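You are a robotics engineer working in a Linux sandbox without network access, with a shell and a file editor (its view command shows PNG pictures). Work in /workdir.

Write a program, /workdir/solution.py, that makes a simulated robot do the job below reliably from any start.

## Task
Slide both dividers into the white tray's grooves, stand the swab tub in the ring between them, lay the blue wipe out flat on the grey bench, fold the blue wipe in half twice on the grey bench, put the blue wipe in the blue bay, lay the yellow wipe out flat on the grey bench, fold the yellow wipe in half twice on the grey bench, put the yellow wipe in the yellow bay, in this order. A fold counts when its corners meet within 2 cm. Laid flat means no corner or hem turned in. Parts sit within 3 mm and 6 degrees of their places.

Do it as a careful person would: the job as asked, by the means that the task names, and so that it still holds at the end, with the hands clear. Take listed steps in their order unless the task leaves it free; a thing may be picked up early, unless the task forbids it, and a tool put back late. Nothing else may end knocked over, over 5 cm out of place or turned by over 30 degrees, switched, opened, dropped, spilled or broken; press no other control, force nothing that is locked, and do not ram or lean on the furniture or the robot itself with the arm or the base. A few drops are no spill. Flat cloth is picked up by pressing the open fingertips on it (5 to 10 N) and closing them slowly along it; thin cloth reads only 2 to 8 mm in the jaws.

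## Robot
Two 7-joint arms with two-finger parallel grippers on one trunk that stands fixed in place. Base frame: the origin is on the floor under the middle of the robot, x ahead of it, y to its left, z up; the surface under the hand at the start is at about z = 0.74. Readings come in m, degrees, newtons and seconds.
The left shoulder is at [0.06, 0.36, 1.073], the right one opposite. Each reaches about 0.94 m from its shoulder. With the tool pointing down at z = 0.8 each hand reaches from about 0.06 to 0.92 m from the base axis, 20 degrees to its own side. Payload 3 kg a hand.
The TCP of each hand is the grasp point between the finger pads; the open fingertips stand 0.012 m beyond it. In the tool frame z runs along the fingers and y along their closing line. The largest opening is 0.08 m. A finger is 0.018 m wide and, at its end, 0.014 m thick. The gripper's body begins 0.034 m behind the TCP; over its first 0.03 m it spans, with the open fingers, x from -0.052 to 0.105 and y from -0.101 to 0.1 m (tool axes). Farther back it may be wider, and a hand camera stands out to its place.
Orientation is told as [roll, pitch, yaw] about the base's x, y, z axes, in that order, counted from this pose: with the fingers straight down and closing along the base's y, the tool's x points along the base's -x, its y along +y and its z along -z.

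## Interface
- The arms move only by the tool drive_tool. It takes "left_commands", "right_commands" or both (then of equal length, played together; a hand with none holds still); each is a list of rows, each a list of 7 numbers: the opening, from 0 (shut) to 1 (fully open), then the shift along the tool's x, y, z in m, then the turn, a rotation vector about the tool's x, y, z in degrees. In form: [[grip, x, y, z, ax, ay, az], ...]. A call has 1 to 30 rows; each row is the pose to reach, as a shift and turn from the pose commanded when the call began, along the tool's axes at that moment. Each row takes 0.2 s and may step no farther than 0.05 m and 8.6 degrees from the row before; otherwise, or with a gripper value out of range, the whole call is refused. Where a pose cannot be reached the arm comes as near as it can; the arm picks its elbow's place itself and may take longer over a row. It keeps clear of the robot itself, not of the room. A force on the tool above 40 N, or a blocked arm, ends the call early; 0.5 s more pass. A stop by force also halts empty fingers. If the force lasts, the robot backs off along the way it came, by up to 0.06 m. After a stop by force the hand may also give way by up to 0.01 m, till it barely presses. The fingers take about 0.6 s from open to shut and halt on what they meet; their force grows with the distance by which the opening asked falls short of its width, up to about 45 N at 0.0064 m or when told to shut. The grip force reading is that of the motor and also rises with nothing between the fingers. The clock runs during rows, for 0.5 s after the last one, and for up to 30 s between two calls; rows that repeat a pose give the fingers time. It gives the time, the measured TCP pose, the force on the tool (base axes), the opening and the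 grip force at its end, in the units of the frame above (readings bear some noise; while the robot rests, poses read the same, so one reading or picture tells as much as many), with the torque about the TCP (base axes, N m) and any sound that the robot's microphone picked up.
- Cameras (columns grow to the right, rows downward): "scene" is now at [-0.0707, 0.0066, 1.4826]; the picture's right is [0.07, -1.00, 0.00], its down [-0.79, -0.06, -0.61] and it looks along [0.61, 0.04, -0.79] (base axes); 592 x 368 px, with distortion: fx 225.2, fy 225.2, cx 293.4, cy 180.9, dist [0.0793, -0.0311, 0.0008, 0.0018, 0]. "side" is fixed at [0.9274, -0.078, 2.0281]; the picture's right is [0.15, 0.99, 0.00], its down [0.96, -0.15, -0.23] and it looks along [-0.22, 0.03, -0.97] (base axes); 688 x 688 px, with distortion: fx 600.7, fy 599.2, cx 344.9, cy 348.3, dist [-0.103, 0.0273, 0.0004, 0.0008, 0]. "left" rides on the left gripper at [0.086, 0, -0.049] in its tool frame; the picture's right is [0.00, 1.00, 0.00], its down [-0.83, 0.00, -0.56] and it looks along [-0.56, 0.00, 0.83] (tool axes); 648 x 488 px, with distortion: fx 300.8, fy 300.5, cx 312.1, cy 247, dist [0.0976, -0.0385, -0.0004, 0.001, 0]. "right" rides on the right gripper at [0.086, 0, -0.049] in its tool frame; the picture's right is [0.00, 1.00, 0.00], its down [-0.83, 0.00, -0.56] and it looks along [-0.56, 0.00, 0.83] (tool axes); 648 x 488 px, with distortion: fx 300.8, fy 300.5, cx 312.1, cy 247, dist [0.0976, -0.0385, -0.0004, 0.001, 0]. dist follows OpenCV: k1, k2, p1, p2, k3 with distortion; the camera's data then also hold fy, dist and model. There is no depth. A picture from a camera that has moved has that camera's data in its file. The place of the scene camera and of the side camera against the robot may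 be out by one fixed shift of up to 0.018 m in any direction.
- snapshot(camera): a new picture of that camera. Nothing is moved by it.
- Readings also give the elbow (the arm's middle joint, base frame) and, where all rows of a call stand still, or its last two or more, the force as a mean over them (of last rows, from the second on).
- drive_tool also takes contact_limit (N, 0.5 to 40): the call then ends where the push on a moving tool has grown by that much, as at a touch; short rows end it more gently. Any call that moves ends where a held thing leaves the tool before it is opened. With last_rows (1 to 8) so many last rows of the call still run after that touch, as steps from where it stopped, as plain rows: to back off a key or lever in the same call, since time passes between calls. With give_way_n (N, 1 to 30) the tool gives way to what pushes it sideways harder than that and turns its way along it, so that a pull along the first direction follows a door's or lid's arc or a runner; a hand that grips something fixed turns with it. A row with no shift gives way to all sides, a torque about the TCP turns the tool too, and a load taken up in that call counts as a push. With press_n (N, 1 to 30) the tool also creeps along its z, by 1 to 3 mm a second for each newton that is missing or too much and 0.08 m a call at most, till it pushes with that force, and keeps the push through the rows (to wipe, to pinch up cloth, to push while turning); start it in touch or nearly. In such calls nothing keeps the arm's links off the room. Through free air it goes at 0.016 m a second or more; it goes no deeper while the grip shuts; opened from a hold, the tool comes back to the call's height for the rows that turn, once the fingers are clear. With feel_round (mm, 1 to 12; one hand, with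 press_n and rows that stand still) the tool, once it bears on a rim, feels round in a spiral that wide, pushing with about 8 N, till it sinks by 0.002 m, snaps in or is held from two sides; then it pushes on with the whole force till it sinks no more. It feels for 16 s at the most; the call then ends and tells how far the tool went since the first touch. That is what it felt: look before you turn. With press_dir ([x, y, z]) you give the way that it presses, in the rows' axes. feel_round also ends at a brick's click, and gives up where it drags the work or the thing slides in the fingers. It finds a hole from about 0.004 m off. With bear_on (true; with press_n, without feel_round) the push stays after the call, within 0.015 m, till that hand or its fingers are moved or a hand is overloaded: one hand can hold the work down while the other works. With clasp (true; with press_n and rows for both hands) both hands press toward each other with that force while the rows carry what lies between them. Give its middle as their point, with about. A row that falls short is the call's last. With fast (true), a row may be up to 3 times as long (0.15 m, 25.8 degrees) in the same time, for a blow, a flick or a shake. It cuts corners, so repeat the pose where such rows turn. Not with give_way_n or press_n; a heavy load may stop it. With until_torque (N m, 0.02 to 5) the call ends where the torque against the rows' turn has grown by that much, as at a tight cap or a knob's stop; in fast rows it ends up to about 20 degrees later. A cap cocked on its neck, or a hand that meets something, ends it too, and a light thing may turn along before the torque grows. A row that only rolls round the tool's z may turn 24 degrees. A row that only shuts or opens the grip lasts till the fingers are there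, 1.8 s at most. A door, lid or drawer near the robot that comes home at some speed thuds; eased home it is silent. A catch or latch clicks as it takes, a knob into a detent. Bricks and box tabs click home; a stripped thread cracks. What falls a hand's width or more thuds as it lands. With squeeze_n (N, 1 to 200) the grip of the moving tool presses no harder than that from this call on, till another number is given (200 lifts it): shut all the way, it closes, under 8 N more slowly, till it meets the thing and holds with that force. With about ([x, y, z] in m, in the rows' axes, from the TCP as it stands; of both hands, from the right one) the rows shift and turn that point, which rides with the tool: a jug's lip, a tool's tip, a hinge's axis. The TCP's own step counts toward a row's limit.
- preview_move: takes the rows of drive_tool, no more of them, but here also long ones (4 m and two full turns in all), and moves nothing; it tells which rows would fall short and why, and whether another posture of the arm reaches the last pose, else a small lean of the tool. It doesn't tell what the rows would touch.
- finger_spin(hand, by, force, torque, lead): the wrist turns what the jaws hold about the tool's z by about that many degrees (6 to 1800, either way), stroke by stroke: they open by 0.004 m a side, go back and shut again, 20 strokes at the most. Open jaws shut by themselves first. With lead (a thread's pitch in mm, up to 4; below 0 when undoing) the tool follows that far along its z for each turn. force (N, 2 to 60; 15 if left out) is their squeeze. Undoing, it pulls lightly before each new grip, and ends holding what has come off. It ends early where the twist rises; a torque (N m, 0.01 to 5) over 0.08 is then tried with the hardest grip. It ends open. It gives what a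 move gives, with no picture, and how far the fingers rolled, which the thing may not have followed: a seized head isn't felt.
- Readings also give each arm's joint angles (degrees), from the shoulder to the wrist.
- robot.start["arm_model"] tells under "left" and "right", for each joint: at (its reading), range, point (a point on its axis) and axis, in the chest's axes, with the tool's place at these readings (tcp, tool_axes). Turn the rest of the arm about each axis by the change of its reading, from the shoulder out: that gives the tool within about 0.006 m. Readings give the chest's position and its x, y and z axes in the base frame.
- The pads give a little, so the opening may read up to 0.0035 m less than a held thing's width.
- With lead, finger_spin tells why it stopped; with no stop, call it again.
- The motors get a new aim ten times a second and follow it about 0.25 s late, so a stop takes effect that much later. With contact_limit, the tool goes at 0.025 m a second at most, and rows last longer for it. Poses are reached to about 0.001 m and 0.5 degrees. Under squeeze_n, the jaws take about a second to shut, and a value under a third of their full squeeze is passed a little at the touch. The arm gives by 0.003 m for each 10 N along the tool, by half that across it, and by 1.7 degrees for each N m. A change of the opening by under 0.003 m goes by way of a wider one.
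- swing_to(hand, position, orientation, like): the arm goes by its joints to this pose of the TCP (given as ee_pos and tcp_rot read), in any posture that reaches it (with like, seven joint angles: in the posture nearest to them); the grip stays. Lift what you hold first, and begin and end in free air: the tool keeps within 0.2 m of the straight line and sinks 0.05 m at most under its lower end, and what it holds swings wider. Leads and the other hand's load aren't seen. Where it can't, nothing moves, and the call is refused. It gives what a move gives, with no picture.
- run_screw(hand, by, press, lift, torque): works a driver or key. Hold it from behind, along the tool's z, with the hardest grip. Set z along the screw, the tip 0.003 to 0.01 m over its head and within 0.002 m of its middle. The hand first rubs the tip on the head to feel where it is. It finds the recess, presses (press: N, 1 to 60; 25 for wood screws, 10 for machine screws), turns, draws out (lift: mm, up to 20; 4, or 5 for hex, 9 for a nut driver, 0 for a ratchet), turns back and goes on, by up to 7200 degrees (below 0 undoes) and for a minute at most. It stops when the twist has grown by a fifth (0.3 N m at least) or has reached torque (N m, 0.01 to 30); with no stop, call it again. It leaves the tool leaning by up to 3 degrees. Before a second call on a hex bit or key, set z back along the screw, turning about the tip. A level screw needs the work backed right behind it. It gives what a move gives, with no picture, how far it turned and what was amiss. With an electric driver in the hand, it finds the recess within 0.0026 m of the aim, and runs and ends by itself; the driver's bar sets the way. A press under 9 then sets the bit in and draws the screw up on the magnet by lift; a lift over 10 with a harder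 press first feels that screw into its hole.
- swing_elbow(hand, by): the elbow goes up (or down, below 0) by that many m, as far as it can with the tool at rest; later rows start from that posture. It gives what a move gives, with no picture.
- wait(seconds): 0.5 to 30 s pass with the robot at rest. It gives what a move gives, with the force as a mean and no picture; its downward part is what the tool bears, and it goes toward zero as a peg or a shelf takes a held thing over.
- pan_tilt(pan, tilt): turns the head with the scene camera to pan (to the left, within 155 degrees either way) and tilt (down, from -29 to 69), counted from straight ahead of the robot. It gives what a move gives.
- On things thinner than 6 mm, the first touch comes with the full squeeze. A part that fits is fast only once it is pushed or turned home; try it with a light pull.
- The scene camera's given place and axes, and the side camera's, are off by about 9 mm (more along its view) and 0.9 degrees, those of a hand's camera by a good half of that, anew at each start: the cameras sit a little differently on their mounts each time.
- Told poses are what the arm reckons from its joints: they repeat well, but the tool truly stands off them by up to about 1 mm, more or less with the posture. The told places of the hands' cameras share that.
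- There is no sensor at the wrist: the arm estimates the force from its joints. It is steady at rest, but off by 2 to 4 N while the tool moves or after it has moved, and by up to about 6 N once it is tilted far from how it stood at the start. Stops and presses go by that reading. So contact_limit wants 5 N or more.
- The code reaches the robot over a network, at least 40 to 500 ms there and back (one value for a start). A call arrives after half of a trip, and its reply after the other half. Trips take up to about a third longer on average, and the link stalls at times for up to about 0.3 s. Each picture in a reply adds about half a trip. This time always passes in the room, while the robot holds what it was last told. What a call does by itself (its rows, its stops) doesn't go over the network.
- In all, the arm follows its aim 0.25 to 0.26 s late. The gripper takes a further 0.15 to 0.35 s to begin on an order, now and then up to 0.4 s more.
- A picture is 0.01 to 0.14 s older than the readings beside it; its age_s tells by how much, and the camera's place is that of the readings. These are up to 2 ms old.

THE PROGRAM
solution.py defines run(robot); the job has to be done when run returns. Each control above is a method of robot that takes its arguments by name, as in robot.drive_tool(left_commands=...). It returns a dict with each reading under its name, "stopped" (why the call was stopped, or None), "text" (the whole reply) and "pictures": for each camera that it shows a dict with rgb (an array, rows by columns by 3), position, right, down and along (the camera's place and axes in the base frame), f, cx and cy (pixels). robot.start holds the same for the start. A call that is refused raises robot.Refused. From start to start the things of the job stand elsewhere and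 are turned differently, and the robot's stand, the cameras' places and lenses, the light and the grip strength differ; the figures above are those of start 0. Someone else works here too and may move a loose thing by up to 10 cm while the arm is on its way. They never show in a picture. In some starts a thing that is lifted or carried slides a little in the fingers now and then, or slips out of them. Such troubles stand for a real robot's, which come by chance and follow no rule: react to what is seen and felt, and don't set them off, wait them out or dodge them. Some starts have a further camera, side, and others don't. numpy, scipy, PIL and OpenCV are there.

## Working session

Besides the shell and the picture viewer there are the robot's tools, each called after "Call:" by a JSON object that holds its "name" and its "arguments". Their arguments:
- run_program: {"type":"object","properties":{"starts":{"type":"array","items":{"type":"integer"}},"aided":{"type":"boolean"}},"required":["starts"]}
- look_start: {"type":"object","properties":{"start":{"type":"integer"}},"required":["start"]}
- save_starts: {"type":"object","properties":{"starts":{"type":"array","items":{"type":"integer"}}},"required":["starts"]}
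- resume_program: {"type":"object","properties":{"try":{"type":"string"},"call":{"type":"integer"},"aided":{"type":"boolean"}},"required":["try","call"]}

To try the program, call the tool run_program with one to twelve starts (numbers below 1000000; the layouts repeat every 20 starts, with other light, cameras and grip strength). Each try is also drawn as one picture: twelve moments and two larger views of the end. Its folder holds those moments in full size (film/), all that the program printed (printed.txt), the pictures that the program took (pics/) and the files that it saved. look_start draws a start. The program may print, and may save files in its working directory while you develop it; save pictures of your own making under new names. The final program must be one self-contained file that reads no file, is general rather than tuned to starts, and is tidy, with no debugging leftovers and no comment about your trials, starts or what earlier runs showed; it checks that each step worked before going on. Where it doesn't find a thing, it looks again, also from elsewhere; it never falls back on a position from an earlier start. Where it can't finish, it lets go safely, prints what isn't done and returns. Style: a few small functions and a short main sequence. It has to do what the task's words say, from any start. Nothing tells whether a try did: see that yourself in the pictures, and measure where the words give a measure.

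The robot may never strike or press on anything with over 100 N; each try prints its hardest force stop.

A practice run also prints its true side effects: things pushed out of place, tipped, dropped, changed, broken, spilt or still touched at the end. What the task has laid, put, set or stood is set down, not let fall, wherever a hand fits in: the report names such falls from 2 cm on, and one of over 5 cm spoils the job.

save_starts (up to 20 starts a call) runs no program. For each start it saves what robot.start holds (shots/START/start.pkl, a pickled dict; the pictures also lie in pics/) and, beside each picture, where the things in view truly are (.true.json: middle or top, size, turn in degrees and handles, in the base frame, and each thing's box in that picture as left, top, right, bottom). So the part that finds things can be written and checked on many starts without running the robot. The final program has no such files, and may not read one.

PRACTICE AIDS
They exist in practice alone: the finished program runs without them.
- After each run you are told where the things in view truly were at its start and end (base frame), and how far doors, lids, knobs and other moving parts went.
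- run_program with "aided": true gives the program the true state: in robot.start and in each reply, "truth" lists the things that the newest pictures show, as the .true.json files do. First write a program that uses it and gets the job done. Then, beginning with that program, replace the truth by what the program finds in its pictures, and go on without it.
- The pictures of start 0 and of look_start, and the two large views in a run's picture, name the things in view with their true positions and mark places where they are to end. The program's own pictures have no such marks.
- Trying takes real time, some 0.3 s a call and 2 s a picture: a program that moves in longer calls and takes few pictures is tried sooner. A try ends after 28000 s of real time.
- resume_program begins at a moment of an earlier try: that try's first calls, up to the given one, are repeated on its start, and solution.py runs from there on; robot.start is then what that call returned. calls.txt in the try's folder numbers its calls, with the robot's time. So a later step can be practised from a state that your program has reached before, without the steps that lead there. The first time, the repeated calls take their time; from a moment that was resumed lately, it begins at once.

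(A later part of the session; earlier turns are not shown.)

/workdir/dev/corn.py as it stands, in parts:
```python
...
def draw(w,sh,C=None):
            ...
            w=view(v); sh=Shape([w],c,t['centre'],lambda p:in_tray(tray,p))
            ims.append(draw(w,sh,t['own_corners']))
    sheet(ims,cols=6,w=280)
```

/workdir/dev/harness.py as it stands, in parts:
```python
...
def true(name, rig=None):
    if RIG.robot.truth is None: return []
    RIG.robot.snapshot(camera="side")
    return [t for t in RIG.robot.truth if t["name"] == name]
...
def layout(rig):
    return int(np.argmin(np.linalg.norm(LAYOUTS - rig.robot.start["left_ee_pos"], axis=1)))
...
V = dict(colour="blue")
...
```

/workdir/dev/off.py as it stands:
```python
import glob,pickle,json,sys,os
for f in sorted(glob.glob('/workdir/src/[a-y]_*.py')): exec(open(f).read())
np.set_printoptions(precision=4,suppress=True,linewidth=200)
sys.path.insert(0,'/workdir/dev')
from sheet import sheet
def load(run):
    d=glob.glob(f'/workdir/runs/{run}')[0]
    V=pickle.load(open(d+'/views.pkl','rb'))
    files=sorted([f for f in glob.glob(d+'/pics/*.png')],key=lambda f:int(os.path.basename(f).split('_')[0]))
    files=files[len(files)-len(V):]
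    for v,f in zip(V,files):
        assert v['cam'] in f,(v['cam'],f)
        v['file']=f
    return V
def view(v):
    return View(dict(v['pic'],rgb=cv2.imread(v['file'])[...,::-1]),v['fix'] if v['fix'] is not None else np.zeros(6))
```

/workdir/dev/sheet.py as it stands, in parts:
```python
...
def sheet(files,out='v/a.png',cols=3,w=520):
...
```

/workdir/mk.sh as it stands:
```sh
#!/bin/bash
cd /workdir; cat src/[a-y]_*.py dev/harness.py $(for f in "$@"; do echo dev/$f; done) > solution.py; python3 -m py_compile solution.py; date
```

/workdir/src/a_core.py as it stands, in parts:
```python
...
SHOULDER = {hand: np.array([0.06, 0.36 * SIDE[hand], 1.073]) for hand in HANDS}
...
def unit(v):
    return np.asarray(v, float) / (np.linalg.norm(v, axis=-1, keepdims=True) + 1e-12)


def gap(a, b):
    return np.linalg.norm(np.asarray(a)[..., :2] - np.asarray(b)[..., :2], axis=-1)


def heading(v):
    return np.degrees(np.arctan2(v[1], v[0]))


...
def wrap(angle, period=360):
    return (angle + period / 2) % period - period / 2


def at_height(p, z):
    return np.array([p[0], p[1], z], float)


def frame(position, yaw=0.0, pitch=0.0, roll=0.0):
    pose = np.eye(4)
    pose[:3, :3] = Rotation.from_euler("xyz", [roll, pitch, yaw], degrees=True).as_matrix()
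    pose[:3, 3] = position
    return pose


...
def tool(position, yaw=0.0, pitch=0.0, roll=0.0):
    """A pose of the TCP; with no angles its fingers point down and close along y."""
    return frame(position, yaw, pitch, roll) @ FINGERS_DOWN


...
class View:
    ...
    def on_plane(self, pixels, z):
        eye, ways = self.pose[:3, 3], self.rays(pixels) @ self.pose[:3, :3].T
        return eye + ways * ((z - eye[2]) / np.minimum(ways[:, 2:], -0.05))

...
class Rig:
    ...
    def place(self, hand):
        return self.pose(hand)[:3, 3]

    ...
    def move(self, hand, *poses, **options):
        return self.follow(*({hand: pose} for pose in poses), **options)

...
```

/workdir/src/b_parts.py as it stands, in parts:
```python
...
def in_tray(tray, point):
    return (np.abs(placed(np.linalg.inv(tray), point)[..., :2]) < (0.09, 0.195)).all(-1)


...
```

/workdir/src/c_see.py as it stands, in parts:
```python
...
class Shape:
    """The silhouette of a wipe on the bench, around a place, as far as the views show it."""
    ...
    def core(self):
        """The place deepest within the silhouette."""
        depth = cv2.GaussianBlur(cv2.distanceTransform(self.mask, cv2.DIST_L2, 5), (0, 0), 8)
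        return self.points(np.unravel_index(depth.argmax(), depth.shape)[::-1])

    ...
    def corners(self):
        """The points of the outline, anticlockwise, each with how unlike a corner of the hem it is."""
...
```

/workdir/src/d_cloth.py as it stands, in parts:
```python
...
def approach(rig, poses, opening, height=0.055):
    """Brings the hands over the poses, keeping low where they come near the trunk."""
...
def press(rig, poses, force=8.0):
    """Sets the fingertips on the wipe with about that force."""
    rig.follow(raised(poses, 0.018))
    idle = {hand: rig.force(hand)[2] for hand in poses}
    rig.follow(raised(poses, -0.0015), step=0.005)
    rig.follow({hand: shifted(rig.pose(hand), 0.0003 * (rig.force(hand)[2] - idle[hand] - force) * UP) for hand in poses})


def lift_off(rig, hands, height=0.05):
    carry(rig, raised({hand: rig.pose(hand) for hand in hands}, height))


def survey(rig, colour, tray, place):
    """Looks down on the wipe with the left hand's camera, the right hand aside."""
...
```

```bash
cd /workdir && for d in runs/017*; do echo "== $d"; cat $d/events.txt | sed 's/np.float64//g; s/[()]//g; s/, /,/g'; grep -h '!!' $d/log.txt | sed 's/^\(\[[0-9]*\]\)[^!]*/\1/' | cut -c1-130 | head -4; done
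```

```text
== runs/017_start0
CYCLE {'hang': 0.03,'side': 0.0,'op': 0.08,'F': 8.0}
  see#9 t33 share 0.30 [2.1,4.3,5.4,3.7] true 0.32 [87,90,192,149,172,170] 0.801
tow [2.6] 0.03 0
  see#10 t68 share 0.34 [1.6,4.1,4.5] true 0.35 [130,114,119,171,215,153] 0.778
tow [2.6] 0.03 0
  see#11 t95 share 0.41 [2.4,3.0,4.4] true 0.41 [115,214,203,104,154,207] 0.787
slide 163 0.14
  see#12 t112 share 0.41 [3.3,5.3,2.0,5.0] true 0.41 [139,219,209,100,141,204] 0.786
spread [2.9,3.1] 0.104
  see#13 t149 share 0.53 [3.7,1.7,6.0,2.6] true 0.54 [156,218,185,138,85,261] 0.768
slide 132 0.05
  see#14 t163 share 0.53 [4.1,2.7,2.0] true 0.54 [163,227,192,138,91,264] 0.769
spread [3.1,2.2] 0.087
  see#15 t204 share 0.81 [1.4,2.8,3.1] true 0.81 [144,224,219,243,317,265] 0.763
slide -90 0.02
  see#16 t217 share 0.81 [3.4,3.1,2.5,1.8] true 0.8 [146,232,204,243,317,268] 0.763
spread [2.6,2.6] 0.102
  see#17 t257 share 0.85 [4.6,1.6,2.9,3.0] true 0.86 [186,238,194,238,313,296] 0.755
spread [2.4,2.9] 0.101
  see#18 t298 share 0.85 [4.9,2.8,2.1,1.9] true 0.86 [189,239,190,237,307,302] 0.754
spread [9.0,2.9] 0.103
  see#19 t334 share 0.85 [5.2,3.3,4.8,2.8] true 0.85 [185,240,185,233,312,288] 0.755
tow [2.9] 0.03 0
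  see#21 t370 share 0.58 [6.0,2.7,4.6,5.1] true 0.58 [55,224,185,166,205,218] 0.777
tow [3.5] 0.03 0
  see#23 t405 share 0.38 [4.3,3.7,4.5] true 0.39 [114,94,137,142,159,180] 0.771
tow [3.5] 0.03 0
  see#25 t440 share 0.41 [3.9,3.5] true 0.42 [164,110,60,138,189,117] 0.774
slide 121 0.1
  see#26 t454 share 0.43 [2.8,3.8] true 0.43 [175,116,59,141,190,130] 0.773
spread [2.9,2.2] 0.09
  see#27 t508 share 0.82 [3.1,5.2,2.7,5.8] true 0.82 [200,236,176,225,306,288] 0.756
tow [2.6] 0.03 0
  see#28 t541 share 0.43 [3.2] true 0.45 [58,222,178,207,234,157] 0.785
tow [3.7] 0.03 0
  see#29 t570 share 0.31 [] true 0.31 [24,115,89,176,135,155] 0.781
tow [3.1] 0.03 0
  see#30 t601 share 0.27 [2.8] true 0.27 [35,127,68,173,161,140] 0.783
tow [2.2] 0.03 0
  see#32 t634 share 0.29 [3.9] true 0.29 [151,39,133,157,178,103] 0.776
tow [3.3] 0.03 0
  see#34 t671 share 0.28 [6.0] true 0.29 [165,43,104,120,202,70] 0.775
tow [3.3] 0.03 0
  see#35 t710 share 0.28 [5.7,4.9,5.8,5.5] true 0.28 [156,58,94,138,207,60] 0.774
tow [4.2] 0.03 0
  see#37 t741 share 0.27 [5.3] true 0.27 [162,49,102,131,206,77] 0.779
tow [7.0] 0.03 0
  see#38 t766 share 0.34 [3.7] true 0.34 [111,82,130,130,185,115] 0.78
tow [3.3] 0.03 0
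[86]!! stopped in row 3 (right hand): the force on the tool changed by as much as was asked; the commanded pose now lies on the ro
[128]!! stopped in row 4 (left hand): the force on the tool changed by as much as was asked; the commanded pose now lies on the ro
[215]!! stopped in row 1 (left hand): the force on the tool changed by as much as was asked; the commanded pose now lies on the ro
== runs/017_start1
CYCLE {'hang': 0.3,'side': 0.0,'op': 0.08,'F': 8.0}
  see#9 t34 share 0.32 [3.0,5.6,1.8] true 0.33 [71,79,192,157,147,172] 0.798
tow [3.0] 0.3 0
  see#10 t68 share 0.38 [1.6,2.6] true 0.39 [124,227,191,163,276,51] 0.78
tow [2.7] 0.3 0
  see#11 t102 share 0.41 [4.4,4.5,3.9] true 0.41 [221,102,144,241,278,49] 0.764
tow [2.7] 0.3 0
  see#12 t138 share 0.45 [6.0] true 0.45 [25,98,144,214,74,236] 0.771
tow [3.3] 0.3 0
  see#13 t168 share 0.57 [2.4,3.3] true 0.56 [83,94,232,219,166,236] 0.772
tow [2.7] 0.3 0
  see#14 t204 share 0.47 [3.7,5.1] true 0.47 [90,137,196,163,103,252] 0.78
tow [3.0] 0.3 0
  see#15 t230 share 0.39 [2.7,5.7] true 0.38 [47,152,69,68,124,96] 0.773
tow [3.6] 0.3 0
  see#16 t257 share 0.31 [5.1,3.3] true 0.31 [41,106,27,136,145,95] 0.781
tow [8.1] 0.3 0
  see#17 t293 share 0.32 [3.0] true 0.31 [76,156,119,123,212,112] 0.781
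tow [2.7] 0.3 0
  see#18 t328 share 0.31 [3.7,5.4] true 0.31 [163,74,57,149,201,74] 0.785
tow [3.3] 0.3 0
  see#19 t362 share 0.43 [5.6] true 0.43 [103,74,138,127,31,201] 0.777
tow [4.2] 0.3 0
  see#20 t389 share 0.35 [3.2,5.6] true 0.35 [98,77,131,68,128,141] 0.788
tow [6.6] 0.3 0
  see#21 t419 share 0.39 [5.2,5.0] true 0.39 [138,92,203,86,131,222] 0.775
tow [3.0] 0.3 0
  see#22 t444 share 0.30 [5.4] true 0.3 [165,122,186,119,228,73] 0.777
tow [3.6] 0.3 0
  see#23 t480 share 0.34 [1.7,4.9] true 0.34 [174,152,200,149,258,52] 0.784
tow [3.6] 0.3 0
  see#24 t514 share 0.36 [5.5,5.5] true 0.36 [101,189,120,96,206,89] 0.777
tow [8.4] 0.3 0
  see#25 t550 share 0.37 [4.9] true 0.37 [62,118,125,181,57,242] 0.775
tow [3.3] 0.3 0
  see#26 t585 share 0.33 [1.7,4.3] true 0.33 [155,186,109,159,65,195] 0.779
slide -171 0.04
  see#27 t602 share 0.34 [2.4] true 0.34 [153,190,76,174,110,198] 0.77
tow [3.0] 0.3 0
  see#28 t637 share 0.56 [3.0,3.9] true 0.56 [188,153,184,189,334,54] 0.763
tow [3.3] 0.3 0
  see#29 t668 share 0.36 [] true 0.36 [73,112,105,59,146,85] 0.771
tow [8.7] 0.3 0
  see#30 t702 share 0.28 [] true 0.28 [108,165,121,88,59,114] 0.795
tow [7.8] 0.3 0
  see#31 t734 share 0.37 [] true 0.37 [189,74,106,193,251,43] 0.773
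tow [2.4] 0.3 0
  see#32 t764 share 0.36 [] true 0.37 [196,51,98,168,223,60] 0.776
tow [6.0] 0.3 0
[306]!! stopped in row 1 (left hand): the force on the tool passed its limit at 40 N (the readings are from after the stop); the c
== runs/017_start2
CYCLE {'hang': 0.3,'side': 90.0,'op': 0.06,'F': 13.0}
  see#9 t33 share 0.37 [4.1,1.8] true 0.37 [68,123,199,149,165,189] 0.792
tow [2.7] 0.3 90
  see#10 t71 share 0.51 [1.8] true 0.52 [207,93,125,186,299,48] 0.766
tow [2.7] 0.3 90
  see#11 t100 share 0.43 [3.3,5.8] true 0.44 [229,161,151,225,234,11] 0.766
tow [2.3] 0.3 90
  see#12 t129 share 0.45 [2.4,4.2,5.0] true 0.46 [151,51,230,207,101,267] 0.771
tow [3.2] 0.3 90
  see#13 t160 share 0.40 [4.8,2.3,2.6,3.9] true 0.4 [132,34,226,120,106,252] 0.774
slide -136 0.1
  see#14 t175 share 0.41 [4.6,2.2,3.8,3.1] true 0.42 [139,41,230,124,106,262] 0.769
spread [2.9,2.9] 0.101
  see#15 t217 share 0.71 [2.4,5.3,1.3,3.0] true 0.71 [235,169,241,107,281,265] 0.761
spread [2.7,3.2] 0.103
  see#16 t253 share 0.76 [2.3,6.0,2.2,3.4] true 0.76 [237,142,243,133,293,259] 0.762
spread [3.8,2.3] 0.102
  see#17 t294 share 0.67 [3.4,6.0,3.7] true 0.66 [236,113,243,111,279,249] 0.762
tow [3.6] 0.3 90
  see#18 t333 share 0.24 [] true 0.25 [214,48,44,176,194,38] 0.784
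tow [3.8] 0.3 90
  see#19 t363 share 0.23 [] true 0.24 [208,34,38,187,187,34] 0.784
tow [7.6] 0.3 90
  see#20 t394 share 0.29 [] true 0.29 [67,33,81,53,34,112] 0.776
tow [7.6] 0.3 90
  see#21 t424 share 0.37 [4.8,3.2] true 0.37 [76,98,120,166,46,200] 0.776
tow [2.7] 0.3 90
  see#22 t454 share 0.40 [2.5,5.2] true 0.4 [88,152,145,205,65,292] 0.768
tow [2.5] 0.3 90
  see#23 t483 share 0.40 [5.5,2.0,2.0,2.9] true 0.4 [215,165,138,107,52,277] 0.778
tow [3.2] 0.3 90
  see#24 t517 share 0.42 [2.8,4.1] true 0.43 [138,188,187,194,300,63] 0.766
slide -161 0.02
  see#25 t533 share 0.43 [2.4,4.1] true 0.45 [149,195,197,203,307,60] 0.765
spread [2.9,2.9] 0.089
  see#26 t571 share 0.58 [3.6,2.4,3.4] true 0.58 [222,90,192,136,260,208] 0.763
slide 77 0.03
  see#27 t585 share 0.57 [3.1,2.6,2.8] true 0.58 [219,88,193,132,259,203] 0.762
spread [4.0,3.4] 0.106
  see#28 t630 share 0.35 [2.5,5.3] true 0.36 [183,160,180,169,260,38] 0.778
tow [3.2] 0.3 90
  see#29 t659 share 0.36 [2.5,5.7,2.6] true 0.37 [58,204,165,68,189,49] 0.769
slide -111 0.1
  see#30 t673 share 0.37 [5.8,2.9,2.5] true 0.37 [62,203,164,81,196,53] 0.771
spread [2.9,3.6] 0.102
  see#31 t713 share 0.35 [4.6,3.7] true 0.35 [51,233,199,80,223,48] 0.763
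tow [2.1] 0.3 90
  see#32 t741 share 0.27 [5.7] true 0.28 [135,175,190,148,44,23] 0.782
tow [8.2] 0.3 90
[87]!! stopped in row 2 (right hand): the force on the tool changed by as much as was asked; the commanded pose now lies on the ro
[149]!! stopped in row 2 (left hand): the force on the tool passed its limit at 40 N (the readings are from after the stop); the c
[238]!! stopped in row 1 (right hand): the force on the tool changed by as much as was asked; the commanded pose now lies on the r
[263]!! stopped in row 1 (right hand): the held thing left the tool; the commanded pose is now the measured one
== runs/017_start3
CYCLE {'hang': 0.03,'side': 0.0,'op': 0.08,'F': 8.0}
  see#9 t30 share 0.32 [3.7,5.2,5.1,2.1] true 0.32 [88,86,173,143,151,182] 0.803
tow [2.6] 0.03 0
  see#10 t62 share 0.57 [3.8,1.4,4.5,1.5] true 0.58 [153,180,236,161,313,177] 0.772
slide -98 0.09
  see#11 t74 share 0.58 [2.0,2.8,2.1,3.3] true 0.59 [152,188,234,160,316,179] 0.772
spread [2.9,3.5] 0.103
  see#12 t123 share 0.74 [3.2,5.6,1.7] true 0.74 [232,243,210,116,275,280] 0.77
slide -147 0.02
  see#13 t138 share 0.77 [2.3,3.0,1.6,3.3] true 0.78 [192,245,217,177,318,264] 0.774
spread [3.2,2.9] 0.088
  see#14 t179 share 0.93 [3.3,2.0,2.3] true 0.94 [237,245,207,218,341,297] 0.754
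slide -88 0.05
  see#16 t192 share 0.90 [2.0,2.9] true 0.9 [237,240,206,214,339,292] 0.756
spread [2.6,2.2] 0.098
  see#17 t226 share 0.95 [2.1,2.6,2.5] true 0.95 [240,239,227,233,342,322] 0.756
spread [2.9,2.6] 0.101
  see#18 t271 share 0.96 [2.6,2.4,2.1] true 0.96 [244,238,221,225,342,314] 0.76
spread [2.6,2.9] 0.103
  see#19 t310 share 0.95 [2.6,3.0] true 0.95 [240,241,221,226,347,307] 0.76
spread [2.9,4.2] 0.103
  see#20 t345 share 0.87 [2.0,3.4] true 0.87 [238,159,206,226,284,298] 0.769
spread [2.9,2.6] 0.101
  see#21 t384 share 0.88 [1.5,2.3] true 0.88 [239,160,199,227,272,304] 0.767
spread [2.9,2.6] 0.101
  see#22 t420 share 0.88 [1.7,2.5] true 0.87 [238,154,189,227,258,302] 0.767
spread [2.6,2.9] 0.102
  see#23 t463 share 0.90 [2.2,3.1] true 0.89 [238,162,182,226,253,307] 0.762
spread [2.9,8.6] 0.104
  see#24 t502 share 0.93 [5.2,2.0,2.9] true 0.93 [238,194,213,226,310,305] 0.761
spread [2.6,3.2] 0.103
  see#25 t537 share 0.97 [2.4,2.5,2.2] true 0.97 [244,238,223,229,349,309] 0.76
spread [2.6,2.6] 0.104
  see#26 t570 share 0.97 [1.5,2.5,2.6] true 0.98 [245,243,226,228,349,315] 0.761
spread [2.9,7.0] 0.103
  see#27 t605 share 0.95 [3.1,2.7,2.9] true 0.95 [233,237,227,226,348,303] 0.761
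spread [2.9,3.5] 0.102
  see#28 t641 share 0.95 [2.0,2.5] true 0.94 [236,233,226,226,347,302] 0.761
tow [2.9] 0.03 0
  see#30 t674 share 0.53 [5.0,5.7,2.4] true 0.54 [240,120,120,226,197,237] 0.775
tow [2.2] 0.03 0
  see#31 t700 share 0.32 [4.9,3.5] true 0.32 [127,123,154,110,48,213] 0.783
tow [3.8] 0.03 0
  see#32 t726 share 0.52 [5.7,3.6] true 0.52 [203,124,139,212,169,254] 0.786
tow [3.5] 0.03 0
  see#33 t763 share 0.57 [5.6,5.7,4.6] true 0.57 [233,125,134,218,190,250] 0.788
tow [3.2] 0.03 0
  see#34 t795 share 0.33 [3.7] true 0.33 [185,103,135,95,112,161] 0.785
tow [2.9] 0.03 0
[73]!! stopped in row 1 (left hand): the force on the tool changed by as much as was asked; the commanded pose now lies on the row
[100]!! stopped in row 3 (left hand): the force on the tool changed by as much as was asked; the commanded pose now lies on the ro
[117]!! stopped in row 3 (left hand): the force on the tool changed by as much as was asked; the commanded pose now lies on the ro
[168]!! stopped in row 3 (right hand): the force on the tool changed by as much as was asked; the commanded pose now lies on the r
== runs/017_start4
CYCLE {'hang': 0.3,'side': 0.0,'op': 0.06,'F': 13.0}
  see#9 t31 share 0.35 [3.4,3.9,2.5] true 0.36 [89,81,197,160,154,199] 0.805
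tow [2.7] 0.3 0
  see#10 t69 share 0.40 [4.6,1.8,5.4,1.7] true 0.41 [69,225,235,149,263,84] 0.765
tow [2.7] 0.3 0
  see#11 t98 share 0.42 [3.7,3.3,1.7] true 0.43 [73,228,238,148,293,95] 0.762
slide -95 0.09
  see#12 t111 share 0.41 [3.9,5.7,4.1,3.8] true 0.41 [74,230,239,152,297,96] 0.763
spread [2.7,3.6] 0.102
  see#13 t146 share 0.39 [5.4] true 0.4 [85,224,230,170,295,97] 0.769
tow [8.2] 0.3 0
  see#14 t177 share 0.54 [4.3,3.0,5.0] true 0.54 [122,116,173,142,58,263] 0.77
slide -164 0.03
  see#15 t193 share 0.55 [4.3,3.4] true 0.55 [124,118,174,142,63,266] 0.769
spread [3.2,2.7] 0.1
  see#16 t233 share 0.44 [2.0,1.6] true 0.43 [155,102,188,29,210,142] 0.777
tow [8.6] 0.3 0
  see#17 t268 share 0.43 [5.3,3.1,5.2] true 0.42 [148,115,173,50,209,139] 0.779
tow [3.0] 0.3 0
  see#18 t296 share 0.32 [] true 0.33 [115,69,126,64,68,178] 0.78
tow [4.6] 0.3 0
  see#19 t335 share 0.26 [2.4,3.1] true 0.26 [138,31,133,75,125,158] 0.772
slide -76 0.06
  see#20 t347 share 0.27 [2.0,3.0,5.8] true 0.27 [138,32,136,84,126,163] 0.773
spread [8.7,3.0] 0.099
  see#21 t389 share 0.21 [] true 0.22 [172,13,140,61,175,140] 0.776
tow [6.5] 0.3 0
  see#22 t414 share 0.30 [4.5] true 0.3 [164,34,138,49,162,136] 0.782
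tow [3.2] 0.3 0
  see#23 t448 share 0.34 [4.1,4.3] true 0.33 [140,45,143,62,118,147] 0.774
slide -170 0.09
  see#24 t464 share 0.34 [4.1,3.7] true 0.34 [129,41,141,58,111,144] 0.774
spread [8.6,2.5] 0.093
  see#25 t509 share 0.52 [3.6,2.5,3.9] true 0.52 [207,55,149,76,189,185] 0.774
spread [7.8,2.5] 0.095
  see#26 t544 share 0.50 [3.5,2.8] true 0.5 [208,71,127,79,176,181] 0.769
tow [3.2] 0.3 0
  see#27 t573 share 0.25 [3.5,5.2] true 0.25 [131,41,115,39,151,102] 0.78
tow [2.7] 0.3 0
  see#28 t606 share 0.42 [4.6] true 0.42 [63,198,131,145,187,113] 0.782
tow [4.0] 0.3 0
  see#29 t634 share 0.42 [3.1] true 0.43 [56,166,39,180,218,130] 0.778
tow [2.7] 0.3 0
  see#30 t664 share 0.36 [] true 0.37 [120,135,133,91,220,83] 0.771
tow [3.4] 0.3 0
  see#31 t702 share 0.34 [5.4] true 0.34 [169,70,114,106,212,84] 0.785
tow [2.7] 0.3 0
  see#32 t732 share 0.43 [3.3,1.5,5.7] true 0.43 [96,116,65,164,198,111] 0.777
tow [3.2] 0.3 0
[59]!! stopped in row 2 (left hand): the force on the tool passed its limit at 40 N (the readings are from after the stop); the co
[100]!! stopped in row 1 (right hand): the held thing left the tool; the commanded pose is now the measured one
[164]!! stopped in row 4 (left hand): the force on the tool changed by as much as was asked; the commanded pose now lies on the ro
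[215]!! stopped in row 3 (right hand): the force on the tool changed by as much as was asked; the commanded pose now lies on the r
== runs/017_start5
CYCLE {'hang': 0.3,'side': 90.0,'op': 0.08,'F': 13.0}
  see#9 t31 share 0.36 [3.1,3.0,1.8] true 0.35 [82,86,180,150,144,190] 0.801
tow [8.3] 0.3 90
[26]!! stopped in row 4 (left hand): the held thing left the tool; the commanded pose is now the measured one
```

```bash
cd /workdir && cat > dev/show.py <<'E'
# show.py cols width colour run:idx,idx ...
__name__='x'
exec(open('/workdir/dev/corn.py').read())
tray=frame([0.64,-0.298,0.744]); ims=[]
for a in sys.argv[4:]:
    r,idx=a.split(':'); n,s=r.split('_'); V=load(f'{n}_start{s}')
    for i in idx.split(','):
        v=V[int(i)]; w=view(v); c=sys.argv[3]
        mid=w.on_plane([312,185],0.743)[0]
        if c=='auto':
            def near(c):
                try: return gap(Shape([w],c,mid,lambda p:in_tray(tray,p)).middle,mid)
                except Failed: return 9
            c=min(('blue','yellow'),key=near)
        t=[t for t in v['truth'] or [] if t['name']==c+' wipe']
        sh=Shape([w],c,mid,lambda p:in_tray(tray,p))
        im=draw(w,sh,t[0]['own_corners'] if t else None); cv2.putText(im,f"{s}#{i}",(2,350),0,0.6,(0,255,255),1); ims.append(im)
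sheet(ims,cols=int(sys.argv[1]),w=int(sys.argv[2]))
E
python3 dev/show.py 6 280 blue 017_3:9,10,11,12,13,14,17,18,19,20,26,28 017_0:10,13,15,17,19,27 017_1:10,11 017_2:10,15 017_4:10,11
```

```text
(no output)
```

View /workdir/v/a.png

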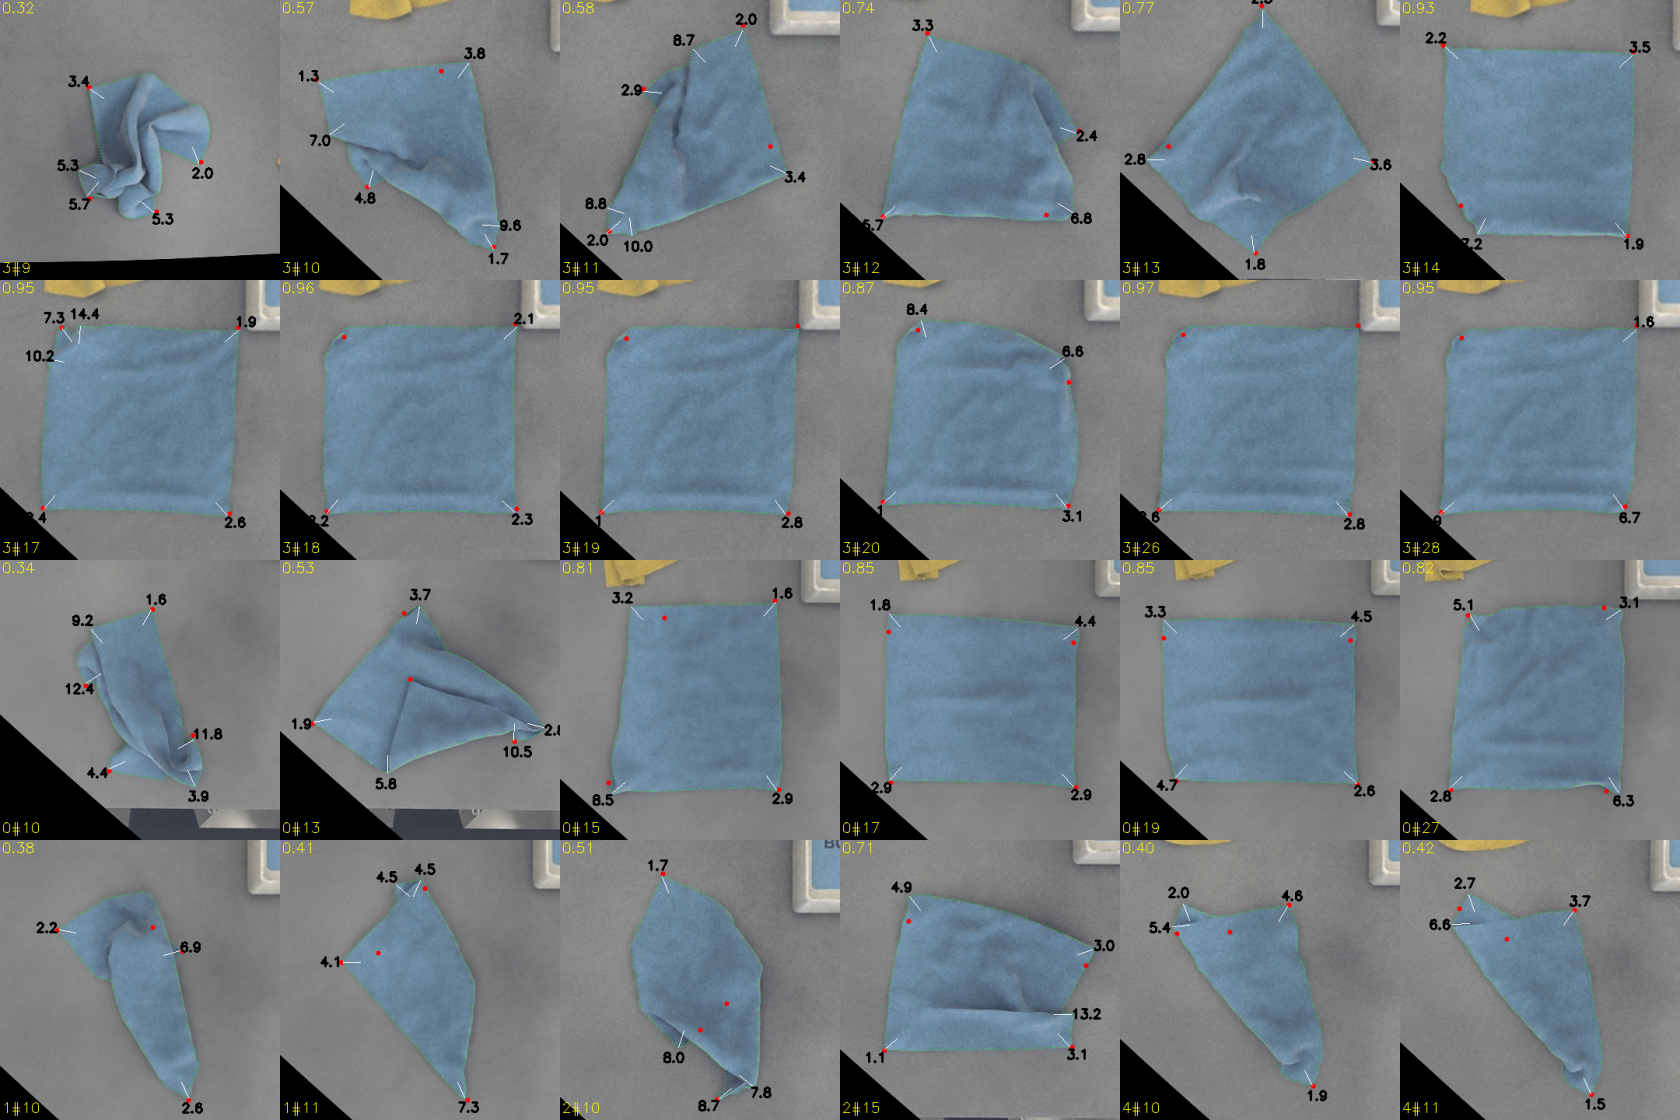

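```bash
cd /workdir && cat > dev/x_drag.py <<'E'

def drag(rig, grab, yaw, opening, *path):
    poses = {"left": tool(grab, yaw)}
    approach(rig, poses, opening, 0.07)
    press(rig, poses, 5)
    z = rig.place("left")[2]
    rig.move("left", *(tool(at_height(goal, z), yaw + turn) for goal, turn in path), step=0.02)
    lift_off(rig, poses, 0.07)

def experiment(rig):
    tray = frame(true("white tray")[0]["centre"] if "centre" in true("white tray")[0] else [0.64, -0.298, 0.744])
    k = [0, 1, 2, 3, 4, 5, 7, 9, 14, 16, 17, 18].index(layout(rig)) % 4
    def state():
        t = true("blue wipe")[0]
        shape = survey(rig, "blue", tray, np.array(t["centre"]))
        return shape, np.array(t["own_corners"])
    def tug(shape, tip, goal=None, by=0.05, turn=0):
        c = min(shape.corners(), key=lambda c: gap(c.tip, tip))
        grab = c.tip + 0.026 * c.inward
        ahead = heading(grab - SHOULDER["left"]) - turn / 2
        yaw = ahead + wrap(heading(c.inward) - ahead, 180)
        drag(rig, grab, yaw, 0.015, (grab + by * unit(c.tip - shape.middle) if goal is None else goal, turn))
    def turn_for(C): return wrap(90 - heading(C[2] - C[3]) + 60) - 60
    shape, C = state()
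    if k == 0:
        tug(shape, C[2], [0.36, 0.0, 0], turn=wrap(-130 - heading(C[2] - shape.middle)))
        shape, C = state()
        tug(shape, C[3], by=0.06)
        shape, C = state()
        tug(shape, C[1], by=0.06)
    elif k == 1:
        tug(shape, C[2], by=0.05)
        shape, C = state()
        tug(shape, C[3], by=0.04)
        shape, C = state()
        t = turn_for(C); g = (shape.core() + (C[2] + C[3]) / 2) / 2
        drag(rig, g, -15 - t / 2, 0.08, (g + [-0.15, -0.05, 0], t * 0.5), ([0.42, 0.06, 0], t))
    elif k == 2:
        t = turn_for(C); g = shape.core()
        drag(rig, g, -t / 2, 0.06, (g, t))
        shape, C = state()
        t = turn_for(C); g = (shape.core() + C[2] + C[3]) / 3
        drag(rig, g, heading(C[2] - C[3]) - 90, 0.08, ([0.42, 0.06, 0], t))
        state()
    else:
        t = turn_for(C); g = shape.core()
        drag(rig, g, 0, 0.06, ([0.43, 0.33, 0], 0))
        shape, C = state()
        t = turn_for(C); g = shape.core()
        drag(rig, g, -20 - t / 2, 0.08, ([0.45, 0.06, 0], t))
        state()
    state()
E
./mk.sh x_drag.py
```

```text
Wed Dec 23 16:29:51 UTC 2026
```

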